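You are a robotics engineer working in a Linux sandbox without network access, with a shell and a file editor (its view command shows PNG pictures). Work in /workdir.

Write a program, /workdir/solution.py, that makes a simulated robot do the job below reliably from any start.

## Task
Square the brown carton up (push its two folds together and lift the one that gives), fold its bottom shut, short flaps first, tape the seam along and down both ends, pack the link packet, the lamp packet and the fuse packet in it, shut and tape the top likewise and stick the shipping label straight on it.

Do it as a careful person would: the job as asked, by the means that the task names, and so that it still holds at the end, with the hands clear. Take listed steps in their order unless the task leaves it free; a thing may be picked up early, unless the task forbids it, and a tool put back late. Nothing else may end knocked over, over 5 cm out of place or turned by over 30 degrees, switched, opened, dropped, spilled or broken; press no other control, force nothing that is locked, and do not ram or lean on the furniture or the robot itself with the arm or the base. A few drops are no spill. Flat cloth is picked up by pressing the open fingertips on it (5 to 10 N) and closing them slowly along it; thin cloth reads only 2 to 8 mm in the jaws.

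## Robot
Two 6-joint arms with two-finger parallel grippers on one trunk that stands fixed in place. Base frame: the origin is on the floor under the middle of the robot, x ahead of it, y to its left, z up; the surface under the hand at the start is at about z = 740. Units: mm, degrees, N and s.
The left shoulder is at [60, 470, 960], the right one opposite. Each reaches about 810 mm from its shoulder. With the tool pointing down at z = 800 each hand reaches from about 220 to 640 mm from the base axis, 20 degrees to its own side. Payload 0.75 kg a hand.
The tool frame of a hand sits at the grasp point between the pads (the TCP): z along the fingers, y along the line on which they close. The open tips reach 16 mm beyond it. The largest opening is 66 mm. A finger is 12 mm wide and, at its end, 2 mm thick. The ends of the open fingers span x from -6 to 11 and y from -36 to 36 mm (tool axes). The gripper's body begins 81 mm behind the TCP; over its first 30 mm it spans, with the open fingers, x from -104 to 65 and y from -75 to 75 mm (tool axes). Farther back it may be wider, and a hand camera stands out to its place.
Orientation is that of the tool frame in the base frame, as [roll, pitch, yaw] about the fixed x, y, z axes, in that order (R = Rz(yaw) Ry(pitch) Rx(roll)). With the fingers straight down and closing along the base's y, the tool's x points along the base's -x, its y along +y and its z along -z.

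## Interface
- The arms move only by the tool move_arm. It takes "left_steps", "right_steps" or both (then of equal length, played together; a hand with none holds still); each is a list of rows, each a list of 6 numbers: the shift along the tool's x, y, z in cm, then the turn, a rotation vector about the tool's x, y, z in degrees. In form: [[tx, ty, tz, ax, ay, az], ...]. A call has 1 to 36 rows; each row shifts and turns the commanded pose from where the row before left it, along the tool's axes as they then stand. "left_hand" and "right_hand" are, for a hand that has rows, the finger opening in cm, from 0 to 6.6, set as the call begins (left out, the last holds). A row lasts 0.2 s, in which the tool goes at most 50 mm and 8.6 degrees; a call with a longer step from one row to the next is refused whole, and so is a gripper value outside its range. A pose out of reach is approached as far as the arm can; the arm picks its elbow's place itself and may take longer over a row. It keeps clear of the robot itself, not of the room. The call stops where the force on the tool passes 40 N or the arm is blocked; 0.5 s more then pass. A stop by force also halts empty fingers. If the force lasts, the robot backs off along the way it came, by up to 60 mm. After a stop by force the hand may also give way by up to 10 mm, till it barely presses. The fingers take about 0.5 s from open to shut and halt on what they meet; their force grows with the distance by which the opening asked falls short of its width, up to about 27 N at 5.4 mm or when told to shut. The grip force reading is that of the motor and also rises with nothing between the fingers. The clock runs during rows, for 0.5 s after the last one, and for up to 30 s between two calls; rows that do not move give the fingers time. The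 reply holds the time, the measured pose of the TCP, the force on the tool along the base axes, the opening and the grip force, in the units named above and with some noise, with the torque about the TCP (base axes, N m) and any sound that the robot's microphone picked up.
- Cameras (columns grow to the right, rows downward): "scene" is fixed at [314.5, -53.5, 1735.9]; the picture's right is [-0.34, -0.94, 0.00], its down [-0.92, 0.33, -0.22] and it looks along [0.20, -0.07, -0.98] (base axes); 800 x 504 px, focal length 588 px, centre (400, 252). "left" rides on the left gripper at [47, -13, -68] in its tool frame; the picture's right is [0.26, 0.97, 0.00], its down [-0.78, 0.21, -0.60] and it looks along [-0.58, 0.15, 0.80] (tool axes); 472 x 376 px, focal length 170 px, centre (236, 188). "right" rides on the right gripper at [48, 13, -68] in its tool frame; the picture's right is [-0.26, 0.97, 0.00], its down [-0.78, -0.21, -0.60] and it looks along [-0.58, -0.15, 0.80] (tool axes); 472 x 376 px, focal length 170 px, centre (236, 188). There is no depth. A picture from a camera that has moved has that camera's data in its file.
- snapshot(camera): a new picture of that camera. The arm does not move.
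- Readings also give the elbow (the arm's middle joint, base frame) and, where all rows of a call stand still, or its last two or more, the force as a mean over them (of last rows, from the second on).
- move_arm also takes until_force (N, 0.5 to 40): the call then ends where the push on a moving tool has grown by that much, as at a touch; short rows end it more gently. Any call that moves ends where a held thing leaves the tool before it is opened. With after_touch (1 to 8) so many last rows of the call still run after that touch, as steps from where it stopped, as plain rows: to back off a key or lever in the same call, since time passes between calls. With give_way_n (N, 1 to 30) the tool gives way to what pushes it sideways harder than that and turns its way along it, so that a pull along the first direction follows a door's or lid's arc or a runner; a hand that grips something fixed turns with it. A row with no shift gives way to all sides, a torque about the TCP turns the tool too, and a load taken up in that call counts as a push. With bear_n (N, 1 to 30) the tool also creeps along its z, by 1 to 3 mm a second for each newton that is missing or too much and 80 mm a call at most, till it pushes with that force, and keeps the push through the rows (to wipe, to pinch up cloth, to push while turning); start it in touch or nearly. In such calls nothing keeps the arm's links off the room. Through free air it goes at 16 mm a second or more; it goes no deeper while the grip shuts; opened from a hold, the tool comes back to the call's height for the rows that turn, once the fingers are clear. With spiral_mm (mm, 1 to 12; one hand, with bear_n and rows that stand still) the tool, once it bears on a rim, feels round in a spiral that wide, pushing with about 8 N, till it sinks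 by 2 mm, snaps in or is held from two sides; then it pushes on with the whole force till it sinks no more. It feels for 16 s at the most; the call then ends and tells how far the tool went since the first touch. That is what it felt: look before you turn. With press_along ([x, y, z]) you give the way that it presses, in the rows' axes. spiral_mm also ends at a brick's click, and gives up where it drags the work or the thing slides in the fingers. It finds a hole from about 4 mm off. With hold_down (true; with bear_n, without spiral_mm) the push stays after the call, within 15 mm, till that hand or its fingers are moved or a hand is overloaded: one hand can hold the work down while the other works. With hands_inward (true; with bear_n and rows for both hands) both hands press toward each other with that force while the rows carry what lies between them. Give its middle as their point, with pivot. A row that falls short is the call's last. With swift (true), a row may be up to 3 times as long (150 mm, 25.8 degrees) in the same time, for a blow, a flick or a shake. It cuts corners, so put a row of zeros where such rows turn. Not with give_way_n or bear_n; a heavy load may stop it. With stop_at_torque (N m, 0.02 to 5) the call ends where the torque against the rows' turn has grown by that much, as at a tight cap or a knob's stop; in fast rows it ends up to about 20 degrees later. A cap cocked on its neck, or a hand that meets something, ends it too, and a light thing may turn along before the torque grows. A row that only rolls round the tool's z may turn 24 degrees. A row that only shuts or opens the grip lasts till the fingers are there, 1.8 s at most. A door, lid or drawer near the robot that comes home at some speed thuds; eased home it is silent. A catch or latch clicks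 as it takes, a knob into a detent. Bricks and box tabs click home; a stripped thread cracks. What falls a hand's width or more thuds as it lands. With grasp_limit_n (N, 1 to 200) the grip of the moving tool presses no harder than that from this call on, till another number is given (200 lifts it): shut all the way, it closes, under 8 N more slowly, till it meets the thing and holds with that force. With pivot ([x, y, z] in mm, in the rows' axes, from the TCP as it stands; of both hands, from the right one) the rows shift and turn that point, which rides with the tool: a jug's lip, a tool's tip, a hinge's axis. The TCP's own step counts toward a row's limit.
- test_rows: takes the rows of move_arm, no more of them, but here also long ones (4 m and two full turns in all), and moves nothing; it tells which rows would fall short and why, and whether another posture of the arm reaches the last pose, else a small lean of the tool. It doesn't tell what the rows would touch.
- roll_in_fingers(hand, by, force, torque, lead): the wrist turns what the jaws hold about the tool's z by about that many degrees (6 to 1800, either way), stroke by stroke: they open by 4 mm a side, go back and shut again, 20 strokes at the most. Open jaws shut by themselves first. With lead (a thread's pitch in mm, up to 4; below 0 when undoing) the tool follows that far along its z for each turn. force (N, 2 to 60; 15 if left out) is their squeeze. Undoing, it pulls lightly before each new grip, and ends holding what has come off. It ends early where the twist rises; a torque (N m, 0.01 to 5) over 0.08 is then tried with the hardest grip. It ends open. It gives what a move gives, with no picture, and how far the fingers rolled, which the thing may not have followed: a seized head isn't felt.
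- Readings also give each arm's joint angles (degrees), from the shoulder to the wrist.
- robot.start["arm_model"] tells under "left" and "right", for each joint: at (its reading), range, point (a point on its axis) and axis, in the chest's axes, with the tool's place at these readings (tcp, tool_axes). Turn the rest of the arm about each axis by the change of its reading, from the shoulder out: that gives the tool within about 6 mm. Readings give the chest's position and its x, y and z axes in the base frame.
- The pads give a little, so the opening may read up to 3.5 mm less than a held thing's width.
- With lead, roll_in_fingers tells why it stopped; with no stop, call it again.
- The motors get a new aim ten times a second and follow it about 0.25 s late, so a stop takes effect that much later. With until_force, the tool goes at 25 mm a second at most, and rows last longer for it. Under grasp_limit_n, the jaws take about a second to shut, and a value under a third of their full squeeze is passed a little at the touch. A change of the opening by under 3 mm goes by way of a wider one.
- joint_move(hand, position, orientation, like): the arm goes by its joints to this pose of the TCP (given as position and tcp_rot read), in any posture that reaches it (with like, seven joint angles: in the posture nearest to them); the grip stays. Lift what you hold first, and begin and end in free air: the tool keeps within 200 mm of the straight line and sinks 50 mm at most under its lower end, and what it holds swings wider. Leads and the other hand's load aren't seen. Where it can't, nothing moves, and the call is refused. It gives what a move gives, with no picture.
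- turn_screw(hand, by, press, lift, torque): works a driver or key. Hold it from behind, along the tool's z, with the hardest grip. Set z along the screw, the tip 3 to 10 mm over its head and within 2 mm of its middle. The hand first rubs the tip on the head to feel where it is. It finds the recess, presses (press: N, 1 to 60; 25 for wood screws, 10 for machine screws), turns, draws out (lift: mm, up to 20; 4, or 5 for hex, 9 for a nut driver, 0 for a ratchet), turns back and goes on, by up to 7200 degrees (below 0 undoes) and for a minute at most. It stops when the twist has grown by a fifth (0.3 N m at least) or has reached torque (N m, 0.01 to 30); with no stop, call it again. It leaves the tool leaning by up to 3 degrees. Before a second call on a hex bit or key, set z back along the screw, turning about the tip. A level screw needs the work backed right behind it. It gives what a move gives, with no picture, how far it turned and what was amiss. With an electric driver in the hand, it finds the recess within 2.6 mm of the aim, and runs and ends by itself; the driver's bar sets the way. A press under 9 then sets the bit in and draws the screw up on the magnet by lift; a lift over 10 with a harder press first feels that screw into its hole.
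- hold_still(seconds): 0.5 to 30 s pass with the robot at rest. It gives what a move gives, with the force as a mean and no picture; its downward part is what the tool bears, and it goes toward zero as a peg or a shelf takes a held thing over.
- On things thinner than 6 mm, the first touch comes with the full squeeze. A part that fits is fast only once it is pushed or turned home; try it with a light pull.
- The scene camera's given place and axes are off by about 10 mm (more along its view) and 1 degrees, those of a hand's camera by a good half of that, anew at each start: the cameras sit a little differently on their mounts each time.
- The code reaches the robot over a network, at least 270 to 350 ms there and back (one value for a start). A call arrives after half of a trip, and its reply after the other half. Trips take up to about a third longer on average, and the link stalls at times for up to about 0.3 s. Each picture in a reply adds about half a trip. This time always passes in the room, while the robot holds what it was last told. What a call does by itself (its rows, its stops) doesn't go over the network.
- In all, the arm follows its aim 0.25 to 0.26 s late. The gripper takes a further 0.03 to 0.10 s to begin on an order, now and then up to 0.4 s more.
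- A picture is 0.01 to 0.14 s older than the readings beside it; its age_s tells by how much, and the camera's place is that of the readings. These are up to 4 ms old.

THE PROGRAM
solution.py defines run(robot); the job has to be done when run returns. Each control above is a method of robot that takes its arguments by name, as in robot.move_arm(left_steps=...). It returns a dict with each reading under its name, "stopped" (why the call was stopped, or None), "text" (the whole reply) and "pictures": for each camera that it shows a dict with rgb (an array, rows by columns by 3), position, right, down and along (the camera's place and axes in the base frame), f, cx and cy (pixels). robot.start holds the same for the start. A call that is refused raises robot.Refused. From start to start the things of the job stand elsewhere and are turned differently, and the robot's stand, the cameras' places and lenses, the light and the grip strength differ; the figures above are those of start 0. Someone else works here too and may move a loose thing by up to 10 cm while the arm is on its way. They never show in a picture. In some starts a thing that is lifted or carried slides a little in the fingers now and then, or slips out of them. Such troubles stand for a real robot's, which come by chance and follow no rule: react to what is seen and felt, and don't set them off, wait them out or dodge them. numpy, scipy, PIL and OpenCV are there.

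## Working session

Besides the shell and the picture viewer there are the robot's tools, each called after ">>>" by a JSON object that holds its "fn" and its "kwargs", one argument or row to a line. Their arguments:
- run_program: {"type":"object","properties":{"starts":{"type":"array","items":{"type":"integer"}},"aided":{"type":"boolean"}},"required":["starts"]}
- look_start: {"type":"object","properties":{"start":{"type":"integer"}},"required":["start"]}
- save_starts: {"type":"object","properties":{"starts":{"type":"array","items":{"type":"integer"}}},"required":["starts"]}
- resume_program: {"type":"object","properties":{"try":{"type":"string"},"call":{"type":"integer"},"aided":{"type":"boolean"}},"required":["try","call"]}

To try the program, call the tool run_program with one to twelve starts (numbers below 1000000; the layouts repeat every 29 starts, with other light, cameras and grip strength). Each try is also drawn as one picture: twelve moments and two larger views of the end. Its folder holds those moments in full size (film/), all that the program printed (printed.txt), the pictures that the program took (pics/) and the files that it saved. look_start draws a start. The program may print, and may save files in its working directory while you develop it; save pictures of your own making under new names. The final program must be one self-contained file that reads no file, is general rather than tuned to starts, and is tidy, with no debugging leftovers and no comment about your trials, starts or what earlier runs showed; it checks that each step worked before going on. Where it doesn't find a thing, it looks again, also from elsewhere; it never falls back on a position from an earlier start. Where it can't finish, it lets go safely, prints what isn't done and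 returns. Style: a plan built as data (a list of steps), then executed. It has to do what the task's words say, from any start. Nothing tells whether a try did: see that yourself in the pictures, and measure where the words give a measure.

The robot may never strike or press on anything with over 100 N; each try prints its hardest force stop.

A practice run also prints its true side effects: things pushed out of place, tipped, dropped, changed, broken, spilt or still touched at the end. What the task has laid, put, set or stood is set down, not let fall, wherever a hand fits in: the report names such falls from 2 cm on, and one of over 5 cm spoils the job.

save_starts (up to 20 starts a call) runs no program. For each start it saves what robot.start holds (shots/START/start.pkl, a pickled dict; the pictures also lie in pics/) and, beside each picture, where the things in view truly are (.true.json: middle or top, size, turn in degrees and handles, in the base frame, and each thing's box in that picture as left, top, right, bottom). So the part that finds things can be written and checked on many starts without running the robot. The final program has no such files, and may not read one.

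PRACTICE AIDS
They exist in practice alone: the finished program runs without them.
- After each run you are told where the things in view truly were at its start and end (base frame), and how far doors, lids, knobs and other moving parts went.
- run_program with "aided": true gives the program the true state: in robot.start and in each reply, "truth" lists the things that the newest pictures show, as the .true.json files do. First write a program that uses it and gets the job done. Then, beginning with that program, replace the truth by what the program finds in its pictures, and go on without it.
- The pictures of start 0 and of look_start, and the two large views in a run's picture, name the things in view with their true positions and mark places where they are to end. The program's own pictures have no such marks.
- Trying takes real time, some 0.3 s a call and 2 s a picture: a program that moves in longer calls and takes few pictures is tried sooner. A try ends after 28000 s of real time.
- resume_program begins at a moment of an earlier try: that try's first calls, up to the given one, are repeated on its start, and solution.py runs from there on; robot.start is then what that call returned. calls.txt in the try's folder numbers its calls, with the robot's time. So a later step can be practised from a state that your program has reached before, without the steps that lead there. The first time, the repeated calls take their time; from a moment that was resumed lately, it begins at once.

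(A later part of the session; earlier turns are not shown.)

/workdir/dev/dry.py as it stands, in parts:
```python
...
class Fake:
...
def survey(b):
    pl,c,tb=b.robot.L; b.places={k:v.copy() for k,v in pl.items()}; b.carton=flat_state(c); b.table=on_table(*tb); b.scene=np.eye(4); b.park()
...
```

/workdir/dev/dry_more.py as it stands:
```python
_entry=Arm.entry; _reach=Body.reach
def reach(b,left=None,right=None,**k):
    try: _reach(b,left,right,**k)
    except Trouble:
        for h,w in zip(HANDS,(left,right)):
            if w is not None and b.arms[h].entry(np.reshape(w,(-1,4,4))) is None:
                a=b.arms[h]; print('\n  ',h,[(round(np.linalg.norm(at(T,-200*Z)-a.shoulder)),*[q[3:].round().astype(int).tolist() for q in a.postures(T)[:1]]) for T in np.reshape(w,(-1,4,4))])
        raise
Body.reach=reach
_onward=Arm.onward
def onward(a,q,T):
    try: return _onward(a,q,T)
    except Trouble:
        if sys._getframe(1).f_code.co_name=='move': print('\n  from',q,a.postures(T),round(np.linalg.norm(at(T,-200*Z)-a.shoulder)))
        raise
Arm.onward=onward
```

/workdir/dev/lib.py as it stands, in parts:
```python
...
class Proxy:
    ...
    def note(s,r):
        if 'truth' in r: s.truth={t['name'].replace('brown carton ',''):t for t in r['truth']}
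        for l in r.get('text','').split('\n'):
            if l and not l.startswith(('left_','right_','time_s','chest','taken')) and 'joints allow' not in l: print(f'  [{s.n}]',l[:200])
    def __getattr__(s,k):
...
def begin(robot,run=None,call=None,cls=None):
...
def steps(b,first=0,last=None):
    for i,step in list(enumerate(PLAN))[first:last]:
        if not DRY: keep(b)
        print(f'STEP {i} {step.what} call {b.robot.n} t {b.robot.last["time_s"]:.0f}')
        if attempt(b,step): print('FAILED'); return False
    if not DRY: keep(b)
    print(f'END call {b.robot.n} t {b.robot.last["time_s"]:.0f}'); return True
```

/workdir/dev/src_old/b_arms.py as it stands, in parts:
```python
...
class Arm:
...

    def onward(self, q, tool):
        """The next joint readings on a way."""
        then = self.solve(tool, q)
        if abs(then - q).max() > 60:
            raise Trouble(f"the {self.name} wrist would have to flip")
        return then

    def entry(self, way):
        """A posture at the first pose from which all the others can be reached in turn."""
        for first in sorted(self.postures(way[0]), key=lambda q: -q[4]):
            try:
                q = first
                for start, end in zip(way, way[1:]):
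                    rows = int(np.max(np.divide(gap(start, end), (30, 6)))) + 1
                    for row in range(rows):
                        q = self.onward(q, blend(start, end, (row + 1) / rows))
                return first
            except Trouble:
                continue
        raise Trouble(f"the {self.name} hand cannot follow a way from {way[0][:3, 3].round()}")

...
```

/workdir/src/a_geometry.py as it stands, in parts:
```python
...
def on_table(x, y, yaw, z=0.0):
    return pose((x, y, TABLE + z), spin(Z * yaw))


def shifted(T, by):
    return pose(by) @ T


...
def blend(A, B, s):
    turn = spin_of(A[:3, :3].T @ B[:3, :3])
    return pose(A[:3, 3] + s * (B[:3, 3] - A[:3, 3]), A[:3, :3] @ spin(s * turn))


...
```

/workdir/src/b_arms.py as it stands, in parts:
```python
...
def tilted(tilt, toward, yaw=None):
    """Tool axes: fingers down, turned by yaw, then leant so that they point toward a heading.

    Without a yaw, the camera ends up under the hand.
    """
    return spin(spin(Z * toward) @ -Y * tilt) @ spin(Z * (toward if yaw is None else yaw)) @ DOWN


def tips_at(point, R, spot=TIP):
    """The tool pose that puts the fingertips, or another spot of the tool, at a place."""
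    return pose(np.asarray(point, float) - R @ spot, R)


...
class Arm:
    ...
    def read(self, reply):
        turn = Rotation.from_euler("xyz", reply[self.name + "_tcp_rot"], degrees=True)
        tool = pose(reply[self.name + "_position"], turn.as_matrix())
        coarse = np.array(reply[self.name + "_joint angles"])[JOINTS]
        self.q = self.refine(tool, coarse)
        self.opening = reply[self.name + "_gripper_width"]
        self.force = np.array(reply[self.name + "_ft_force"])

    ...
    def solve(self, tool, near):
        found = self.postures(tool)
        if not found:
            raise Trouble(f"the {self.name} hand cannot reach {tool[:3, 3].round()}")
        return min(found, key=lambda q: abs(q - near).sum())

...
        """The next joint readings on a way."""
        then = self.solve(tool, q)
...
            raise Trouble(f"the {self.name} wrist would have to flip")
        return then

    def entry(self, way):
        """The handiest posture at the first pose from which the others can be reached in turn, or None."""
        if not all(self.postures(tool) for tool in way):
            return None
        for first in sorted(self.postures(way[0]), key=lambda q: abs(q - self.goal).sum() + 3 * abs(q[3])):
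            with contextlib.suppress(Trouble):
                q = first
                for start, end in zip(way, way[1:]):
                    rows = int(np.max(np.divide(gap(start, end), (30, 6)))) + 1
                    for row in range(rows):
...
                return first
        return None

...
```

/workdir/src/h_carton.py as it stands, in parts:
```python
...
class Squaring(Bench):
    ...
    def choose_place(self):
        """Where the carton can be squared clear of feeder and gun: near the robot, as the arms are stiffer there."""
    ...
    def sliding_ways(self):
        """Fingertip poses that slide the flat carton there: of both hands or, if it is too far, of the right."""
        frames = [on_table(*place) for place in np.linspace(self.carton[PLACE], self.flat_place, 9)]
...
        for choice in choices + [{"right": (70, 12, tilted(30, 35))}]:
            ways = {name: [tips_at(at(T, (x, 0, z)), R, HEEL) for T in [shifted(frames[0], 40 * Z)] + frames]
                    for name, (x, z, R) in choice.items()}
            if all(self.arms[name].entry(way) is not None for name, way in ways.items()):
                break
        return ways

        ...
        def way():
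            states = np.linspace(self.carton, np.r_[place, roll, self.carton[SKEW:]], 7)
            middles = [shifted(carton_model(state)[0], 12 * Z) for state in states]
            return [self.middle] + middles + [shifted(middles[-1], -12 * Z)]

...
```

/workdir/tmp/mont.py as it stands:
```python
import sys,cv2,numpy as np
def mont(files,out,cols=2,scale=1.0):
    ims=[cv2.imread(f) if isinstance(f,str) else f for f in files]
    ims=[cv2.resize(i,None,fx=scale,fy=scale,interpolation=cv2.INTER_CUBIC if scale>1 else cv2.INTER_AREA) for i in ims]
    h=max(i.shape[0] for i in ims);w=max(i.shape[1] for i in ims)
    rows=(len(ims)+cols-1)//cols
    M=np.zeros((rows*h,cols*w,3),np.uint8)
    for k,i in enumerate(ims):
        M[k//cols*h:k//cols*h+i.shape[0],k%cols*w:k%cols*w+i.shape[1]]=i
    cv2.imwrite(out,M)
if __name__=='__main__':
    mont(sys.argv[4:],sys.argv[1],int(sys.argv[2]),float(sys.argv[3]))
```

```bash
cd /workdir && python - <<'E'
import re
p='src/b_arms.py'; s=open(p).read()
s=s.replace('''                        q = self.onward(q, blend(start, end, (row + 1) / rows))
                return first''','''                        q = self.onward(q, blend(start, end, (row + 1) / rows), 35)
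                return first''')
s=s.replace('''    def onward(self, q, tool):
        """The next joint readings on a way."""
        then = self.solve(tool, q)
        if abs(then - q).max() > 60:''','''    def onward(self, q, tool, most=60):
        """The next joint readings on a way."""
        then = self.solve(tool, q)
        if abs(then - q).max() > most:''')
open(p,'w').write(s)
p='src/h_carton.py'; s=open(p).read()
s=s.replace('''        choices = [{"left": (-70, 8, tilted(tilt, -60)), "right": (165, 12, tilted(30, 60))} for tilt in (25, 35, 45)]
''','''        choices = [{"left": (-70, 8, tilted(left, -60)), "right": (165, 12, tilted(right, 60))}
                   for left, right in itertools.product((25, 35, 45), (15, 30))]
''')
open(p,'w').write(s)
E
python dev/dry.py 5 9 0 1 2 2>&1 | cut -c1-300
```

```text
9 [232. 308.   0.]Traceback (most recent call last):
  File "/workdir/dev/dry.py", line 59, in <module>
    r=Fake(int(k)); print(k,r.L[2],end=''); go(r,int(sys.argv[1]))
                                            ~~^^^^^^^^^^^^^^^^^^^^
  File "/workdir/dev/dry.py", line 53, in go
    try: step.action(b,*step.arguments)
         ~~~~~~~~~~~^^^^^^^^^^^^^^^^^^^
  File "/workdir/src/g_packets.py", line 77, in make_room
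    levels = {name: self.awkward(name, self.places[name], self.things(name, "carton")) for name in loose}
                    ~~~~~~~~~~~~^^^^^^^^^^^^^^^^^^^^^^^^^^^^^^^^^^^^^^^^^^^^^^^^^^^^^^
  File "/workdir/src/g_packets.py", line 41, in awkward
    if clearance(parts_of(name, place), zones) > 0 and any(
                                                       ~~~^
            self.can_take("left", T @ hold, others + zones[:1]) for hold in packing_holds(name)):
            ^^^^^^^^^^^^^^^^^^^^^^^^^^^^^^^^^^^^^^^^^^^^^^^^^^^^^^^^^^^^^^^^^^^^^^^^^^^^^^^^^^^^
  File "/workdir/src/g_packets.py", line 42, in <genexpr>
    self.can_take("left", T @ hold, others + zones[:1]) for hold in packing_holds(name)):
    ~~~~~~~~~~~~~^^^^^^^^^^^^^^^^^^^^^^^^^^^^^^^^^^^^^^
  File "/workdir/src/g_packets.py", line 36, in can_take
    and self.arms[hand].entry([shifted(tool, 65 * Z), tool]) is not None)
        ~~~~~~~~~~~~~~~~~~~~~^^^^^^^^^^^^^^^^^^^^^^^^^^^^^^^
  File "/workdir/src/b_arms.py", line 177, in entry
    q = self.onward(q, blend(start, end, (row + 1) / rows), 35)
TypeError: onward() takes 3 positional arguments but 4 were given
```

```bash
cd /workdir && sed -i 's/def onward(a,q,T):/def onward(a,q,T,*m):/; s/_onward(a,q,T)$/_onward(a,q,T,*m)/' dev/dry_more.py && python dev/dry.py 5 9 0 1 2 2>&1 | cut -c1-300
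cat > solution.py <<'E'
import sys; sys.path.insert(0,'/workdir/dev')
from lib import *
def run(robot):
    b=begin(robot); steps(b)
E
```

```text
9 [232. 308.   0.]   lamp l 0 [254. 258.   0.]
   right [(442, [17, 21, -26]), (441, [22, 16, -31]), (422, [24, 13, -33]), (402, [28, 10, -35]), (382, [32, 7, -38]), (362, [39, 4, -43]), (342, [61, 2, -64]), (323, [-170, 2, 170]), (306, [-148, 4, 152]), (292, [-138, 7, 147])]
 FAIL square the carton up the right hand cannot reach all that it has to ['square:140', 'lay_straight:55', 'reach:3']
0 [296. 260.   0.]   link l 0 [318. 210.   0.]   lamp l 38 [550. 210. 180.]   fuse l 0 [390. 210.   0.]
   right [(387, [34, 16, -49]), (387, [50, 12, -65]), (373, [54, 10, -68]), (360, [61, 8, -72]), (348, [70, 5, -79]), (336, [87, 4, -93]), (326, [122, 2, -125]), (317, [-5, -2, 5]), (309, [-154, 4, 157]), (303, [-138, 5, 144])]
 FAIL square the carton up the right hand cannot reach all that it has to ['square:140', 'lay_straight:55', 'reach:3']
1 [228. 340.   0.]   link l 20 [250. 290.   0.]   lamp l 20 [330. 290.   0.]   fuse l 0 [410. 290.   0.] ok 64 calls 166 s cpu 2 [ 365. -125.  -90.]
2 [304. 320.  12.]   link l 0 [485. 307.  12.]
   right [(252, [97, 6, -108]), (252, [149, 12, -160]), (265, [153, 10, -161]), (279, [159, 7, -164]), (294, [167, 5, -169]), (310, [1, -3, -1]), (326, [-136, 2, 138]), (342, [-70, 2, 74]), (360, [-46, 5, 52]), (377, [-37, 7, 44])]
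 FAIL square the carton up the right hand cannot reach all that it has to ['square:140', 'lay_straight:55', 'reach:3']
```

```bash
cd /workdir && cat > tmp/t_slide.py <<'E'
import sys; sys.path.insert(0,'/workdir/dev')
from dry import *
for k in range(19):
    r=Fake(k); b=r.b=Job(r); survey(b); b.choose_place()
    frames=[on_table(*p) for p in np.linspace(b.carton[PLACE],b.flat_place,9)]
    o=f'{k} {b.carton[:3].round()} {b.flat_place} '
    for name,x,Rs in (('left',-70,[tilted(t,-60) for t in (0,15,25,35,45)]),('right',165,[tilted(t,60) for t in (0,15,30)]),('right',70,[tilted(t,35) for t in (0,15,30)])):
        o+=' '+name[0]+''.join(str(int(b.arms[name].entry([tips_at(at(T,(x,0,10)),R,HEEL) for T in [shifted(frames[0],40*Z)]+frames]) is not None)) for R in Rs)
    print(o)
E
python tmp/t_slide.py
```

```text
0 [ 491. -236.  -73.] [ 365. -140.  -90.]  l00000 r111 r110
1 [ 381. -201.  -86.] [ 365. -125.  -90.]  l00010 r111 r110
2 [ 377. -246.  -94.] [415. -85. -90.]  l00000 r111 r110
3 [ 540. -238. -102.] [ 415. -140.  -90.]  l00000 r111 r110
4 [ 408. -293.  -82.] [ 365. -140.  -90.]  l00000 r111 r111
5 [ 443. -267.  -58.] [ 365. -150.  -90.]  l00000 r111 r111
6 [ 420. -210.  -90.] [ 405. -155.  -90.]  l00001 r111 r110
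7 [ 505. -237. -137.] [ 365. -140.  -90.]  l00000 r111 r111
8 [ 470. -260.  -90.] [ 365. -140.  -90.]  l00000 r111 r111
9 [ 480. -215.  -20.] [ 350. -140.  -90.]  l00000 r011 r110
10 [ 383. -238. -113.] [ 365. -140.  -90.]  l00000 r111 r111
11 [ 550. -311.  -84.] [ 365. -140.  -90.]  l00000 r111 r111
12 [ 385. -277.  -61.] [ 325. -140.  -90.]  l00000 r111 r111
13 [ 413. -278.  -98.] [ 340. -105.  -90.]  l00000 r111 r111
14 [ 470. -260.  -90.] [ 365. -140.  -90.]  l00000 r111 r111
15 [ 411. -274.  -75.] [ 365. -140.  -90.]  l00000 r111 r111
16 [ 415. -245.  -65.] [ 365. -120.  -90.]  l00000 r111 r111
17 [ 442. -292.  -79.] [ 365. -140.  -90.]  l00000 r111 r111
18 [ 450. -173.  -82.] [ 350. -140.  -90.]  l00010 r111 r110
```

```bash
cd /workdir && python - <<'E'
p='src/h_carton.py'; s=open(p).read()
s=s.replace('''        choices = [{"left": (-70, 8, tilted(left, -60)), "right": (165, 12, tilted(right, 60))}
                   for left, right in itertools.product((25, 35, 45), (15, 30))]
        for choice in choices + [{"right": (70, 12, tilted(30, 35))}]:''','''        choices = [{"left": (-70, 8, tilted(tilt, -60)), "right": (165, 12, tilted(12, 60))} for tilt in (25, 35, 45)]
        for choice in choices + [{"right": (30, 12, tilted(8, 0))}]:''')
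open(p,'w').write(s)
E
python dev/dry.py 5 9 0 2 7 2>&1 | cut -c1-300
```

```text
9 [232. 308.   0.]   lamp l 0 [254. 258.   0.] ok 43 calls 115 s cpu 1 [ 350. -140.  -90.]
0 [296. 260.   0.]   link l 0 [318. 210.   0.]   lamp l 38 [550. 210. 180.]   fuse l 0 [390. 210.   0.] ok 63 calls 166 s cpu 2 [ 365. -140.  -90.]
2 [304. 320.  12.]   link l 0 [485. 307.  12.] ok 43 calls 117 s cpu 1 [415. -85. -90.]
7 [308. 256.  -2.]   link l 0 [480. 200.  -2.]   lamp l 20 [560. 197. 178.]   fuse l 0 [328. 205.  -2.] ok 63 calls 164 s cpu 1 [ 365. -140.  -90.]
```

>>> {"fn": "run_program", "kwargs": {
  "starts": [0,7,9,13],
  "aided": true
}}

```text
start 0: the program ran to its end; ended at 439 s after 223 calls; force stops 6, the hardest at 62 N; side effects: none; picture: runs/045_start0/film.png
truly, at the start (base frame, mm): brown carton middle [471.0, -169.0, 742.0], turned -73.0 degrees; link packet middle [359.0, 21.0, 757.0], turned 165.0 degrees; brown carton inside top [431.0, -181.0, 813.0], turned -73.0 degrees; lamp packet middle [522.0, 42.0, 759.0], turned -70.0 degrees; fuse packet middle [448.0, 192.0, 755.0], turned 75.0 degrees; shipping label middle [641.0, 92.0, 815.0], turned -82.0 degrees; brown carton left bottom flap middle [386.0, -163.0, 748.0], turned to 0.0 degrees (shut 90.0, open 0.0); brown carton front bottom flap middle [391.0, -193.0, 742.0], turned to 0.0 degrees (shut 90.0, open 0.0); brown carton left wall middle [462.0, -140.0, 748.0], turned to 2.0 degrees (shut 90.0, open 0.0); brown carton back bottom flap middle [431.0, -327.0, 751.0], turned to 0.0 degrees (shut 90.0, open 0.0); brown carton left top flap middle [539.0, -117.0, 748.0], turned to 0.0 degrees (shut 90.0, open 0.0); brown carton back wall middle [511.0, -303.0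, 751.0], turned to 178.0 degrees (shut 90.0, open 0.0); brown carton front top flap middle [551.0, -144.0, 742.0], turned to 0.0 degrees (shut 90.0, open 0.0); brown carton back top flap middle [592.0, -278.0, 751.0], turned to 0.0 degrees (shut 90.0, open 0.0); label feeder middle [674.0, 96.0, 777.0], turned -82.0 degrees
truly, at the end (base frame, mm): brown carton middle [363.0, -94.0, 742.0], turned -88.0 degrees; link packet middle [317.0, 226.0, 757.0], turned -177.0 degrees; brown carton inside top [321.0, -96.0, 813.0], turned -88.0 degrees; lamp packet middle [473.0, 219.0, 759.0], turned -1.0 degrees; fuse packet middle [391.0, 219.0, 755.0], turned 0.0 degrees; shipping label middle [641.0, 92.0, 815.0], turned -82.0 degrees; red tape gun middle [531.0, -532.0, 769.0], turned -7.0 degrees; brown carton right bottom flap middle [290.0, -268.0, 744.0], turned to -0.0 degrees (shut 90.0, open 0.0); brown carton right wall middle [370.0, -264.0, 744.0], turned to 2.0 degrees (shut 90.0, open 0.0); brown carton back bottom flap middle [285.0, -238.0, 751.0], turned to 0.0 degrees (shut 90.0, open 0.0); brown carton right top flap middle [450.0, -261.0, 744.0], turned to -0.0 degrees (shut 90.0, open 0.0); brown carton back wall middle [369.0, -234.0, 751.0], turned to 178.0 degrees (shut 90.0, open 0.0); brown carton back top flap middle [453.0, -230.0, 751.0], turned to 0.0 degrees (shut 90.0, open 0.0)
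truly, parts that move: brown carton left bottom flap turns from 90 (shut) to 0 (open) degrees: 0 at the start, 0 to 0 on the way, 0 at the end; brown carton front bottom flap turns from 90 (shut) to 0 (open) degrees: 0 at the start, 0 to 0.2 on the way, 0.2 at the end; brown carton left wall turns from 90 (shut) to 0 (open) degrees: 2 at the start, 2 to 2 on the way, 2 at the end; brown carton back bottom flap turns from 90 (shut) to 0 (open) degrees: 0 at the start, 0 to 0 on the way, 0 at the end; brown carton left top flap turns from 90 (shut) to 0 (open) degrees: 0 at the start, 0 to 0 on the way, 0 at the end; brown carton back wall turns from 90 (shut) to 0 (open) degrees: 178 at the start, 178 to 178 on the way, 178 at the end; brown carton front top flap turns from 90 (shut) to 0 (open) degrees: 0 at the start, 0 to 0 on the way, 0 at the end; brown carton back top flap turns from 90 (shut) to 0 (open) degrees: 0 at the start, 0 to 0 on the way, 0 at the end

start 7: the program ran to its end; ended at 456 s after 238 calls; force stops 6, the hardest at 60 N; side effects: none; picture: runs/045_start7/film.png
truly, at the start (base frame, mm): link packet middle [372.0, 25.0, 757.0], turned 34.0 degrees; brown carton inside top [527.0, -158.0, 813.0], turned -137.0 degrees; lamp packet middle [537.0, 59.0, 759.0], turned -88.0 degrees; fuse packet middle [376.0, 155.0, 755.0], turned 71.0 degrees; shipping label middle [647.0, 72.0, 815.0], turned -61.0 degrees; brown carton back bottom flap middle [397.0, -224.0, 751.0], turned to 0.0 degrees (shut 90.0, open 0.0); brown carton right bottom flap middle [378.0, -248.0, 744.0], turned to -0.0 degrees (shut 90.0, open 0.0); brown carton back wall middle [455.0, -285.0, 751.0], turned to 178.0 degrees (shut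 90.0, open 0.0); brown carton front bottom flap middle [499.0, -128.0, 742.0], turned to 0.0 degrees (shut 90.0, open 0.0); brown carton left bottom flap middle [523.0, -110.0, 748.0], turned to 0.0 degrees (shut 90.0, open 0.0); brown carton left wall middle [578.0, -168.0, 748.0], turned to 2.0 degrees (shut 90.0, open 0.0); brown carton back top flap middle [512.0, -346.0, 751.0], turned to 0.0 degrees (shut 90.0, open 0.0); brown carton front top flap middle [614.0, -250.0, 742.0], turned to 0.0 degrees (shut 90.0, open 0.0); label feeder middle [676.0, 88.0, 777.0], turned -61.0 degrees; brown carton left top flap middle [633.0, -226.0, 748.0], turned to 0.0 degrees (shut 90.0, open 0.0)
truly, at the end (base frame, mm): brown carton middle [365.0, -236.0, 742.0], turned 85.0 degrees; link packet middle [478.0, 221.0, 757.0], turned 0.0 degrees; brown carton inside top [407.0, -240.0, 813.0], turned 85.0 degrees; lamp packet middle [560.0, 218.0, 759.0], turned -1.0 degrees; fuse packet middle [318.0, 220.0, 755.0], turned 0.0 degrees; shipping label middle [647.0, 72.0, 815.0], turned -61.0 degrees; red tape gun middle [495.0, -523.0, 769.0], turned 4.0 degrees; brown carton left wall middle [362.0, -266.0, 748.0], turned to 2.0 degrees (shut 90.0, open 0.0); brown carton left bottom flap middle [442.0, -273.0, 748.0], turned to 0.0 degrees (shut 90.0, open 0.0); brown carton left top flap middle [282.0, -259.0, 748.0], turned to 0.0 degrees (shut 90.0, open 0.0); brown carton front bottom flap middle [448.0, -244.0, 742.0], turned to 0.0 degrees (shut 90.0, open 0.0); brown carton front top flap middle [281.0, -228.0, 742.0], turned to 0.2 degrees (shut 90.0, open 0.0)
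truly, parts that move: brown carton back bottom flap turns from 90 (shut) to 0 (open) degrees: 0 at the start, 0 to 0 on the way, 0 at the end; brown carton right bottom flap turns from 90 (shut) to 0 (open) degrees: -0 at the start, -0 to -0 on the way, 0 at the end; brown carton back wall turns from 90 (shut) to 0 (open) degrees: 178 at the start, 178 to 178 on the way, 178 at the end; brown carton front bottom flap turns from 90 (shut) to 0 (open) degrees: 0 at the start, 0 to 0 on the way, 0 at the end; brown carton left bottom flap turns from 90 (shut) to 0 (open) degrees: 0 at the start, 0 to 0 on the way, 0 at the end; brown carton left wall turns from 90 (shut) to 0 (open) degrees: 2 at the start, 2 to 2 on the way, 2 at the end; brown carton back top flap turns from 90 (shut) to 0 (open) degrees: 0 at the start, 0 to 0 on the way, 0 at the end; brown carton front top flap turns from 90 (shut) to 0 (open) degrees: 0 at the start, 0 to 0.2 on the way, 0.2 at the end

start 9: the program ran to its end; ended at 605 s after 340 calls; force stops 0; side effects: ks fuse on the floor; picture: runs/045_start9/film.png
truly, at the start (base frame, mm): brown carton middle [415.0, -190.0, 742.0], turned -20.0 degrees; link packet middle [493.0, 200.0, 757.0], turned 118.0 degrees; brown carton inside top [400.0, -230.0, 813.0], turned -20.0 degrees; lamp packet middle [379.0, 19.0, 759.0], turned 14.0 degrees; fuse packet middle [360.0, 242.0, 755.0], turned 156.0 degrees; shipping label middle [550.0, 69.0, 815.0], turned -117.0 degrees; brown carton left wall middle [386.0, -180.0, 748.0], turned to 2.0 degrees (shut 90.0, open 0.0); brown carton left bottom flap middle [359.0, -255.0, 748.0], turned to 0.0 degrees (shut 90.0, open 0.0); brown carton front bottom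 flap middle [386.0, -269.0, 742.0], turned to 0.0 degrees (shut 90.0, open 0.0); brown carton left top flap middle [414.0, -105.0, 748.0], turned to 0.0 degrees (shut 90.0, open 0.0); brown carton front top flap middle [444.0, -112.0, 742.0], turned to 0.0 degrees (shut 90.0, open 0.0); brown carton back wall middle [546.0, -239.0, 751.0], turned to 178.0 degrees (shut 90.0, open 0.0); brown carton back bottom flap middle [517.0, -318.0, 751.0], turned to 0.0 degrees (shut 90.0, open 0.0); brown carton back top flap middle [575.0, -160.0, 751.0], turned to 0.0 degrees (shut 90.0, open 0.0); label feeder middle [579.0, 54.0, 777.0], turned -117.0 degrees; red tape gun middle [502.0, -490.0, 769.0], turned 5.0 degrees
truly, at the end (base frame, mm): brown carton middle [399.0, 185.0, 742.0], turned -103.0 degrees; link packet middle [527.0, 285.0, 757.0], turned 75.0 degrees; brown carton inside top [358.0, 195.0, 813.0], turned -103.0 degrees; lamp packet middle [257.0, 313.0, 759.0], turned 37.0 degrees; fuse packet middle [308.0, 708.0, 15.0], turned 178.0 degrees; shipping label middle [550.0, 69.0, 815.0], turned -117.0 degrees; brown carton left bottom flap middle [333.0, 252.0, 792.0], turned to -0.2 degrees (shut 90.0, open 0.0); brown carton left wall middle [411.0, 233.0, 792.0], turned to 41.8 degrees (shut 90.0, open 0.0); red tape gun middle [502.0, -490.0, 769.0], turned 5.0 degrees; brown carton left top flap middle [488.0, 214.0, 791.0], turned to 1.0 degrees (shut 90.0, open 0.0); brown carton front bottom flap middle [318.0, 205.0, 743.0], turned to 1.3 degrees (shut 90.0, open 0.0); brown carton back bottom flap middle [294.0, 104.0, 839.0], turned to -0.2 degrees (shut 90.0, open 0.0); brown carton back wall middle [375.0, 84.0, 839.0], turned to 138.2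 degrees (shut 90.0, open 0.0); brown carton front top flap middle [481.0, 166.0, 742.0], turned to 0.4 degrees (shut 90.0, open 0.0); brown carton back top flap middle [457.0, 65.0, 839.0], turned to 0.1 degrees (shut 90.0, open 0.0); brown carton right bottom flap middle [286.0, 55.0, 789.0], turned to 0.4 degrees (shut 90.0, open 0.0)
truly, parts that move: brown carton left wall turns from 90 (shut) to 0 (open) degrees: 2 at the start, 2 to 129 on the way, 41.8 at the end; brown carton left bottom flap turns from 90 (shut) to 0 (open) degrees: 0 at the start, -0.2 to 3.5 on the way, -0.2 at the end; brown carton front bottom flap turns from 90 (shut) to 0 (open) degrees: 0 at the start, 0 to 1.5 on the way, 1.3 at the end; brown carton left top flap turns from 90 (shut) to 0 (open) degrees: 0 at the start, 0 to 1.5 on the way, 1 at the end; brown carton front top flap turns from 90 (shut) to 0 (open) degrees: 0 at the start, 0 to 1.3 on the way, 0.4 at the end; brown carton back wall turns from 90 (shut) to 0 (open) degrees: 178 at the start, 51 to 178 on the way, 138.2 at the end; brown carton back bottom flap turns from 90 (shut) to 0 (open) degrees: 0 at the start, -0.2 to 0 on the way, -0.2 at the end; brown carton back top flap turns from 90 (shut) to 0 (open) degrees: 0 at the start, -7.7 to 0.1 on the way, 0.1 at the end

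start 13: the program ran to its end; ended at 441 s after 239 calls; force stops 6, the hardest at 47 N; side effects: none; picture: runs/045_start13/film.png
truly, at the start (base frame, mm): link packet middle [394.0, -19.0, 757.0], turned 65.0 degrees; brown carton inside top [381.0, -203.0, 813.0], turned -98.0 degrees; lamp packet middle [386.0, 150.0, 759.0], turned 14.0 degrees; fuse packet middle [273.0, 158.0, 755.0], turned -139.0 degrees; shipping label middle [530.0, 17.0, 815.0], turned -90.0 degrees; brown carton back bottom flap middle [321.0, -336.0, 751.0], turned to 0.0 degrees (shut 90.0, open 0.0); brown carton back wall middle [404.0, -347.0, 751.0], turned to 178.0 degrees (shut 90.0, open 0.0); brown carton right bottom flap middle [320.0, -366.0, 744.0], turned to -0.0 degrees (shut 90.0, open 0.0); brown carton right wall middle [399.0, -377.0, 744.0], turned to 2.0 degrees (shut 90.0, open 0.0); brown carton front bottom flap middle [339.0, -197.0, 742.0], turned to 0.0 degrees (shut 90.0, open 0.0); brown carton back top flap middle [487.0, -359.0, 751.0], turned to 0.0 degrees (shut 90.0, open 0.0); brown carton left bottom flap middle [347.0, -168.0, 748.0], turned to 0.0 degrees (shut 90.0, open 0.0); brown carton left wall middle [427.0, -179.0, 748.0], turned to 2.0 degrees (shut 90.0, open 0.0); brown carton right top flap middle [479.0, -388.0, 744.0], turned to -0.0 degrees (shut 90.0, open 0.0); brown carton front top flap middle [506.0, -220.0, 742.0], turned to 0.0 degrees (shut 90.0, open 0.0); brown carton left top flap middle [506.0, -190.0, 748.0], turned to 0.0 degrees (shut 90.0, open 0.0)
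truly, at the end (base frame, mm): brown carton middle [334.0, -83.0, 742.0], turned -89.0 degrees; link packet middle [458.0, 220.0, 757.0], turned 0.0 degrees; brown carton inside top [292.0, -84.0, 813.0], turned -89.0 degrees; lamp packet middle [339.0, 224.0, 759.0], turned -1.0 degrees; fuse packet middle [243.0, 223.0, 755.0], turned 179.0 degrees; shipping label middle [530.0, 17.0, 815.0], turned -90.0 degrees; red tape gun middle [427.0, -567.0, 769.0], turned 15.0 degrees; brown carton right wall middle [337.0, -253.0, 744.0], turned to 2.0 degrees (shut 90.0, open 0.0); brown carton right bottom flap middle [258.0, -254.0, 744.0], turned to 0.0 degrees (shut 90.0, open 0.0); brown carton right top flap middle [417.0, -251.0, 744.0], turned to 0.0 degrees (shut 90.0, open 0.0); brown carton back wall middle [337.0, -223.0, 751.0], turned to 178.0 degrees (shut 90.0, open 0.0); brown carton back bottom flap middle [253.0, -224.0, 751.0], turned to 0.0 degrees (shut 90.0, open 0.0); brown carton back top flap middle [421.0, -221.0, 751.0], turned to 0.0 degrees (shut 90.0, open 0.0)
truly, parts that move: brown carton back bottom flap turns from 90 (shut) to 0 (open) degrees: 0 at the start, 0 to 0 on the way, 0 at the end; brown carton back wall turns from 90 (shut) to 0 (open) degrees: 178 at the start, 178 to 178 on the way, 178 at the end; brown carton right bottom flap turns from 90 (shut) to 0 (open) degrees: -0 at the start, -0 to -0 on the way, 0 at the end; brown carton right wall turns from 90 (shut) to 0 (open) degrees: 2 at the start, 2 to 2 on the way, 2 at the end; brown carton front bottom flap turns from 90 (shut) to 0 (open) degrees: 0 at the start, 0 to 0.1 on the way, 0.1 at the end; brown carton back top flap turns from 90 (shut) to 0 (open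) degrees: 0 at the start, 0 to 0 on the way, 0 at the end; brown carton left bottom flap turns from 90 (shut) to 0 (open) degrees: 0 at the start, 0 to 0 on the way, 0 at the end; brown carton left wall turns from 90 (shut) to 0 (open) degrees: 2 at the start, 2 to 2 on the way, 2 at the end
```

```bash
cd /workdir; cut -c1-210 runs/045_start0/log.txt | head -48; grep push_folds runs/045_start0/trace.txt | head -22 | cut -c1-170
```

```text
STEP 0 look the table over call 0 t 0
[33] find gun[ 537. -530.   -6.]E[6. 2. 1.] label[646.  92.   8.]E[ 5. -0.  0.] link[364.  21. -15.]E[5. 0. 0.] lamp[527.  42. -70.]E[ 5.  0. -0.] fuse[452. 193.  75.]E[4. 1. 0.] [0.81, 0.74, 0.92, 0.93, 0.97]
STEP 1 find a place to work call 33 t 71
[36] find gun[ 537. -530.   -6.]E[6. 2. 1.] label[646.  92.   8.]E[ 5. -0.  0.] [0.82, 0.74]
STEP 2 lay the packets aside call 36 t 71
[40] find link[364.  21. -15.]E[ 5.  0. -0.] lamp[527.  42. -70.]E[ 5.  0. -0.] fuse[452. 193.  76.]E[4. 1. 1.] [0.9, 0.93, 0.97]
[43] find link[363.  22. -15.]E[ 4.  1. -0.] [0.99]
[57] find link[322. 219.   0.]E[3. 0. 0.] lamp[527.  42. -70.]E[ 5.  0. -0.] fuse[452. 193.  76.]E[4. 1. 1.] [0.52, 0.93, 0.96]
[60] find fuse[452. 193.  75.]E[4. 1. 0.] [0.98]
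[74] find link[323. 219.   0.]E[4. 0. 0.] lamp[527.  42. -70.]E[ 5.  0. -0.] fuse[396. 220.   0.]E[5. 1. 0.] [0.52, 0.93, 0.81]
[77] find lamp[527.  43. -70.]E[ 5.  1. -0.] [1.0]
[91] find link[322. 219.   0.]E[3. 0. 0.] lamp[406. 106.   0.]E[ 4. -0.  0.] fuse[396. 220.   0.]E[5. 1. 0.] [0.53, 0.88, 0.8]
[94] find lamp[406. 106.   0.]E[ 4. -0.  0.] [0.93]
[108] find link[323. 219.   0.]E[4. 0. 0.] lamp[478. 220.  -1.]E[5. 1. 0.] fuse[396. 219.   0.]E[5. 0. 0.] [0.52, 0.86, 0.8]
STEP 3 square the carton up call 108 t 200
[111] loc square:136 [ 497. -236.  -73.    0.   -0.] 0.95 err [ 5.5  0.1  0.4  0.1 -2.2] fl [0. 0. 0. 0.] [0. 0.]
[114] loc lay_straight:50 [ 496. -236.  -73.    0.    2.] 0.97 err [5.2 0.2 0.2 0.1 0.2] fl [0. 0. 0. 0.] [0. 0.]
[116] loc lay_straight:55 [ 496. -236.  -73.    0.    2.] 1.0 err [ 4.8  0.2  0.  -0.   0.2] fl [0. 0. 0. 0.] [0. 0.]
[125] loc lay_straight:50 [ 372. -140.  -90.    0.    2.] 0.98 err [ 4.3 -0.5  0.1  0.1  0.2] fl [ 0. -0.  0.  0.] [0. 0.]
[129] loc push_folds:84 [ 372. -141.  -90.    0.    2.] 0.9 err [ 4.1 -1.2  0.1 -0.   0.2] fl [ 0. -0.  0.  0.] [0. 0.]
[148] loc square:151 [ 370. -164.  -87.    0.  183.] 0.91 err [  4.4  -0.5   0.    0.  180.8] fl [ 0. -0.  0.  0.] [0. 0.]
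  [152] stops so far: 1, the hardest at 62 N
  [152] stopped in row 3 (right hand): the force on the tool passed its limit at 62 N (the readings are from after the stop); the commanded pose is now the measured one
Trying to square the carton up: a move was stopped: stopped in row 3 (right hand): the force on the tool passed its limit at 62 N (the readings are from after the stop); the commanded pose is now the measured o
  [153] stops so far: 1, the hardest at 62 N
  [154] stops so far: 1, the hardest at 62 N
  [155] stops so far: 1, the hardest at 62 N
  [156] stops so far: 1, the hardest at 62 N
  [157] stops so far: 1, the hardest at 62 N
  [158] stops so far: 1, the hardest at 62 N
[161] loc square:136 [ 370. -164.  -87.    0.  182.] 0.99 err [  4.6  -0.6   0.2  -0.  180.5] fl [ 0. -0.  0.  0.] [0. 0.]
  [162] stops so far: 1, the hardest at 62 N
  [163] stops so far: 1, the hardest at 62 N
  [164] stops so far: 1, the hardest at 62 N
  [165] stops so far: 2, the hardest at 62 N
  [165] stopped in row 3 (right hand): the force on the tool passed its limit at 52 N (the readings are from after the stop); the commanded pose is now the measured one
Trying to square the carton up: a move was stopped: stopped in row 3 (right hand): the force on the tool passed its limit at 52 N (the readings are from after the stop); the commanded pose is now the measured o
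  [166] stops so far: 2, the hardest at 62 N
  [167] stops so far: 2, the hardest at 62 N
  [168] stops so far: 2, the hardest at 62 N
  [169] stops so far: 2, the hardest at 62 N
  [170] stops so far: 2, the hardest at 62 N
  [171] stops so far: 2, the hardest at 62 N
[174] loc square:136 [ 370. -164.  -87.    0.  182.] 0.99 err [  4.6  -0.4   0.2  -0.  180.4] fl [ 0. -0.  0.  0.] [0. 0.]
  [175] stops so far: 2, the hardest at 62 N
  [176] stops so far: 2, the hardest at 62 N
  [177] stops so far: 2, the hardest at 62 N
  [178] stops so far: 3, the hardest at 62 N
[126] push_folds:82 l [372  56 812] e[ 2 -3 11] F[-4  4  2] w64 r [ 377 -330  809] e[4 4 3] F[ 2 -0  4] w64 
[130] push_folds:88 l [376  45 760] e[ 5 -2 11] F[-4  6  2] w64 r [ 376 -324  751] e[3 5 3] F[ 1 -0  2] w64 
[133] push_folds:90 l [369  48 742] e[-1  1  1] F[-1  1  6] w64 r [ 371 -331  743] e[-2 -2  2] F[-5  0  8] w64 
[134] push_folds:93 l [369  41 746] e[-2 -3  4] F[-2  1  3] w64 r [ 372 -325  749] e[-0 -2  1] F[-1  1 -4] w66 
[139] push_folds:96 l [373  34 742] e[2 3 1] F[-2  6  3] w64 r [ 377 -316  752] e[ 4 -2  4] F[-2 -2  2] w66 
[140] push_folds:97 l [374  33 742] e[3 3 1] F[-4 13  6] w64 r [ 377 -316  752] e[ 4 -3  4] F[-1 -9  3] w66 
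[141] push_folds:98 l [361  22 743] e[-10  -7   1] F[ 5 -4 -2] w64 r [ 373 -300  810] e[-0  8  3] F[ 0  1 -4] w66 
[142] push_folds:102 l [351  16 743] e[-19 -14   1] F[ 2  0 -2] w64 r [ 371 -293  812] e[-2 14  5] F[ 1  0 -2] w66 
[143] push_folds:114 l [352  23 744] e[-18 -10   0] F[-2 -1  4] w65 r [ 372 -107  869] e[1 2 3] F[-3 -2 -0] w66 
[144] push_folds:117 l [365  32 744] e[-5 -1  1] F[-3  2  2] w66 r [ 376 -201  884] e[ 4 -2  4] F[ 6  3 -2] w66 
[145] push_folds:118 l [368 102 839] e[-2 -0 -4] F[ 4 -4 -4] w66 r [ 376 -296  925] e[ 4 -3  3] F[-0  1 -3] w66 
```

```bash
cd /workdir && sed -i "s/and 'joints allow' not in l/and 'joints allow' not in l and 'stops so far' not in l/" dev/lib.py && for s in 0 7 9 13; do echo == $s; grep -A11 -m1 "push_folds:90" runs/045_start$s/trace.txt | cut -c1-150 | sed 's/push_folds/pf/; s/  */ /g'; done
cat > tmp/t_fric.py <<'E'
import numpy as np,sys
np.set_printoptions(precision=2,suppress=True,linewidth=200)
for r in sys.argv[1:]:
    D=np.loadtxt(f'runs/{r}/joints.txt')
    for h in (0,1):
        d=D[D[:,0]==h]; q=d[:,1:7]; e=d[:,7:13]+d[:,19:25]; dq=np.diff(q,axis=0); e=e[1:]; o=[]
        for j in range(6):
            m=abs(dq[:75,j])>.4; A=np.c_[np.sign(dq[:75,j])[m],np.ones(m.sum())]; y=e[:75,j][m]; w=np.ones(len(y))
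            for _ in range(20): c=np.linalg.lstsq(A*w[:,None],y*w,rcond=None)[0]; w=1/np.sqrt(abs(y-A@c)+.02)
            o.append((*c,np.median(abs(y-A@c))))
        o=np.array(o); print(r,h,'fr',o[:,0],'off',o[:,1],'mad',o[:,2])
E
python tmp/t_fric.py 045_start{0,7,9,13}
```

```text
== 0
[133] pf:90 l [369 48 742] e[-1 1 1] F[-1 1 6] w64 r [ 371 -331 743] e[-2 -2 2] F[-5 0 8] w64 
[134] pf:93 l [369 41 746] e[-2 -3 4] F[-2 1 3] w64 r [ 372 -325 749] e[-0 -2 1] F[-1 1 -4] w66 
[135] settle:371 r [ 374 -323 748] e[ 1 -0 0] F[-4 0 4] w66 
[136] settle:371 r [ 371 -322 747] e[-2 1 -1] F[ 2 1 -0] w66 
[137] settle:371 r [ 371 -323 747] e[-1 -0 -1] F[ 2 1 -0] w66 
[138] settle:371 r [ 375 -322 750] e[2 1 2] F[-0 0 -5] w66 
[139] pf:96 l [373 34 742] e[2 3 1] F[-2 6 3] w64 r [ 377 -316 752] e[ 4 -2 4] F[-2 -2 2] w66 
[140] pf:97 l [374 33 742] e[3 3 1] F[-4 13 6] w64 r [ 377 -316 752] e[ 4 -3 4] F[-1 -9 3] w66 
[141] pf:98 l [361 22 743] e[-10 -7 1] F[ 5 -4 -2] w64 r [ 373 -300 810] e[-0 8 3] F[ 0 1 -4] w66 
[142] pf:102 l [351 16 743] e[-19 -14 1] F[ 2 0 -2] w64 r [ 371 -293 812] e[-2 14 5] F[ 1 0 -2] w66 
[143] pf:114 l [352 23 744] e[-18 -10 0] F[-2 -1 4] w65 r [ 372 -107 869] e[1 2 3] F[-3 -2 -0] w66 
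[144] pf:117 l [365 32 744] e[-5 -1 1] F[-3 2 2] w66 r [ 376 -201 884] e[ 4 -2 4] F[ 6 3 -2] w66 
== 7
[166] pf:90 l [383 50 741] e[-2 0 0] F[-2 2 9] w65 r [ 360 -326 743] e[ 0 -0 1] F[-3 -0 3] w66 
[167] pf:93 l [385 44 745] e[ 1 -1 3] F[-3 4 2] w66 r [ 360 -320 748] e[0 0 0] F[ 2 -1 -5] w66 
[168] settle:371 r [ 361 -320 748] e[1 0 0] F[ 5 1 -5] w66 
[169] settle:371 r [ 361 -320 747] e[ 1 -0 -0] F[ 4 1 -4] w66 
[170] settle:371 r [ 361 -320 748] e[0 1 0] F[ 4 1 -5] w66 
[171] settle:371 r [ 359 -320 747] e[-1 0 -0] F[ 5 1 -4] w66 
[172] pf:96 l [386 33 743] e[2 1 2] F[-5 6 2] w66 r [ 361 -311 749] e[0 0 1] F[-2 -1 2] w66 
[173] pf:97 l [385 31 742] e[ 1 -1 1] F[1 6 7] w66 r [ 361 -309 749] e[0 2 2] F[-2 -4 2] w66 
[174] pf:98 l [372 20 743] e[-12 -12 1] F[ 4 -4 -2] w66 r [ 360 -297 807] e[-2 8 -0] F[ 1 -0 -6] w66 
[175] pf:102 l [364 14 743] e[-20 -18 1] F[ 2 -3 -4] w66 r [ 357 -291 807] e[-4 14 1] F[-0 -0 -2] w66 
[176] pf:114 l [367 23 744] e[-17 -12 0] F[-4 -0 4] w66 r [ 370 -103 865] e[-5 4 -1] F[-5 -5 1] w66 
[177] pf:117 l [382 34 744] e[-2 -1 1] F[ 1 -1 0] w66 r [ 372 -195 880] e[ 3 2 -0] F[ 7 4 -3] w66 
== 9
[106] pf:90 l [341 46 742] e[-2 2 1] F[-6 6 9] w66 r [ 362 -331 742] e[-2 0 1] F[-4 -1 6] w65 
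[107] pf:93 l [345 42 744] e[2 1 2] F[-4 4 2] w66 r [ 363 -323 748] e[0 1 1] F[ 1 -1 -3] w66 
[108] settle:371 r [ 362 -325 747] e[-1 0 0] F[-5 -1 2] w66 
[109] settle:371 r [ 362 -325 746] e[-1 -0 -1] F[-5 -1 2] w66 
[110] settle:371 r [ 365 -325 748] e[ 2 -1 1] F[-1 0 -4] w66 
[111] settle:371 r [ 363 -325 746] e[ 1 0 -1] F[0 1 2] w66 
[112] pf:96 l [348 33 742] e[5 5 1] F[-5 9 4] w66 r [ 361 -319 745] e[-1 -4 -2] F[-3 -5 1] w66 
[113] pf:97 l [348 33 742] e[5 5 1] F[-4 14 8] w66 r [ 362 -320 745] e[-1 -4 -2] F[-0 -8 -0] w66 
[114] pf:98 l [349 31 743] e[5 4 1] F[3 8 5] w66 r [ 364 -315 807] e[ 2 -6 1] F[ 2 -8 -3] w66 
[115] pf:102 l [349 31 743] e[5 4 1] F[ 1 10 1] w66 r [ 365 -313 808] e[ 3 -4 2] F[ 1 -10 1] w66 
[116] pf:102 l [345 28 744] e[2 1 2] F[ 1 12 0] w66 r [ 363 -307 808] e[1 2 2] F[ 1 -13 4] w66 
[117] pf:114 l [342 29 744] e[-2 -1 0] F[1 0 3] w66 r [ 351 -111 865] e[-1 1 -0] F[-4 -5 1] w66 
== 13
[149] pf:90 l [328 47 742] e[-2 1 1] F[-4 5 8] w66 r [ 345 -330 743] e[ 0 -0 1] F[-5 -1 6] w66 
[150] pf:93 l [331 43 744] e[1 1 2] F[-4 4 2] w66 r [ 347 -323 749] e[2 1 1] F[ 2 0 -4] w66 
[151] settle:371 r [ 344 -323 748] e[-1 0 0] F[-3 -1 3] w66 
[152] settle:371 r [ 345 -322 747] e[1 1 0] F[-2 -2 4] w66 
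[153] settle:371 r [ 345 -323 746] e[ 0 -0 -1] F[-3 -0 4] w66 
[154] settle:371 r [ 346 -324 749] e[ 2 -1 2] F[ 1 0 -5] w66 
[155] pf:96 l [334 35 741] e[4 5 0] F[-6 11 6] w66 r [ 346 -316 749] e[ 2 -2 2] F[ 0 -3 0] w66 
[156] pf:97 l [335 35 741] e[4 5 0] F[-6 16 10] w66 r [ 347 -315 750] e[ 3 -1 2] F[-2 -8 1] w66 
[157] pf:98 l [323 21 743] e[-7 -8 1] F[ 3 -4 -4] w66 r [ 343 -303 808] e[-1 5 1] F[ 2 -0 -4] w66 
[158] pf:102 l [320 19 743] e[-10 -10 2] F[ 3 -3 -3] w66 r [ 341 -298 809] e[-3 10 2] F[ 2 0 -3] w66 
[159] pf:114 l [320 27 743] e[-11 -6 -1] F[-2 -2 4] w66 r [ 334 -109 867] e[-2 1 2] F[-2 -4 2] w66 
[160] pf:117 l [330 33 743] e[-0 1 -1] F[-0 0 -0] w66 r [ 340 -202 881] e[ 1 -2 1] F[ 6 3 -3] w66 
045_start0 0 fr [-0.04  0.84  0.38 -0.08  0.26  0.05] off [ 0.15  0.8   0.24 -0.34 -0.03  0.13] mad [0.15 0.12 0.19 0.27 0.13 0.29]
045_start0 1 fr [-0.17  0.71  0.1   0.18  0.37  0.19] off [ 0.07  0.46  0.52 -0.23 -0.09  0.23] mad [0.14 0.18 0.23 0.47 0.15 0.26]
045_start7 0 fr [-0.08  0.89  0.23 -0.07  0.21 -0.1 ] off [ 0.05  0.6   0.42 -0.1  -0.02  0.01] mad [0.15 0.16 0.26 0.23 0.21 0.24]
045_start7 1 fr [0.02 0.75 0.2  0.09 0.17 0.08] off [-0.01  0.48  0.33 -0.51  0.07  0.28] mad [0.08 0.13 0.23 0.42 0.18 0.26]
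045_start9 0 fr [-0.07  0.85  0.26 -0.11  0.19  0.04] off [ 0.14  0.86  0.24 -0.04 -0.06  0.07] mad [0.15 0.11 0.25 0.38 0.24 0.29]
045_start9 1 fr [ 0.08  0.62  0.38  0.03  0.29 -0.01] off [ 0.02  0.45  0.19 -0.62  0.02  0.32] mad [0.22 0.2  0.25 0.29 0.14 0.23]
045_start13 0 fr [-0.01  0.74  0.38 -0.09  0.27  0.19] off [ 0.13  0.67  0.14 -0.37  0.1   0.07] mad [0.17 0.15 0.19 0.3  0.23 0.28]
045_start13 1 fr [ 0.03  0.6   0.38 -0.03  0.24  0.07] off [ 0.28  0.22  0.12 -0.55  0.18  0.55] mad [0.18 0.13 0.16 0.44 0.22 0.5 ]
```

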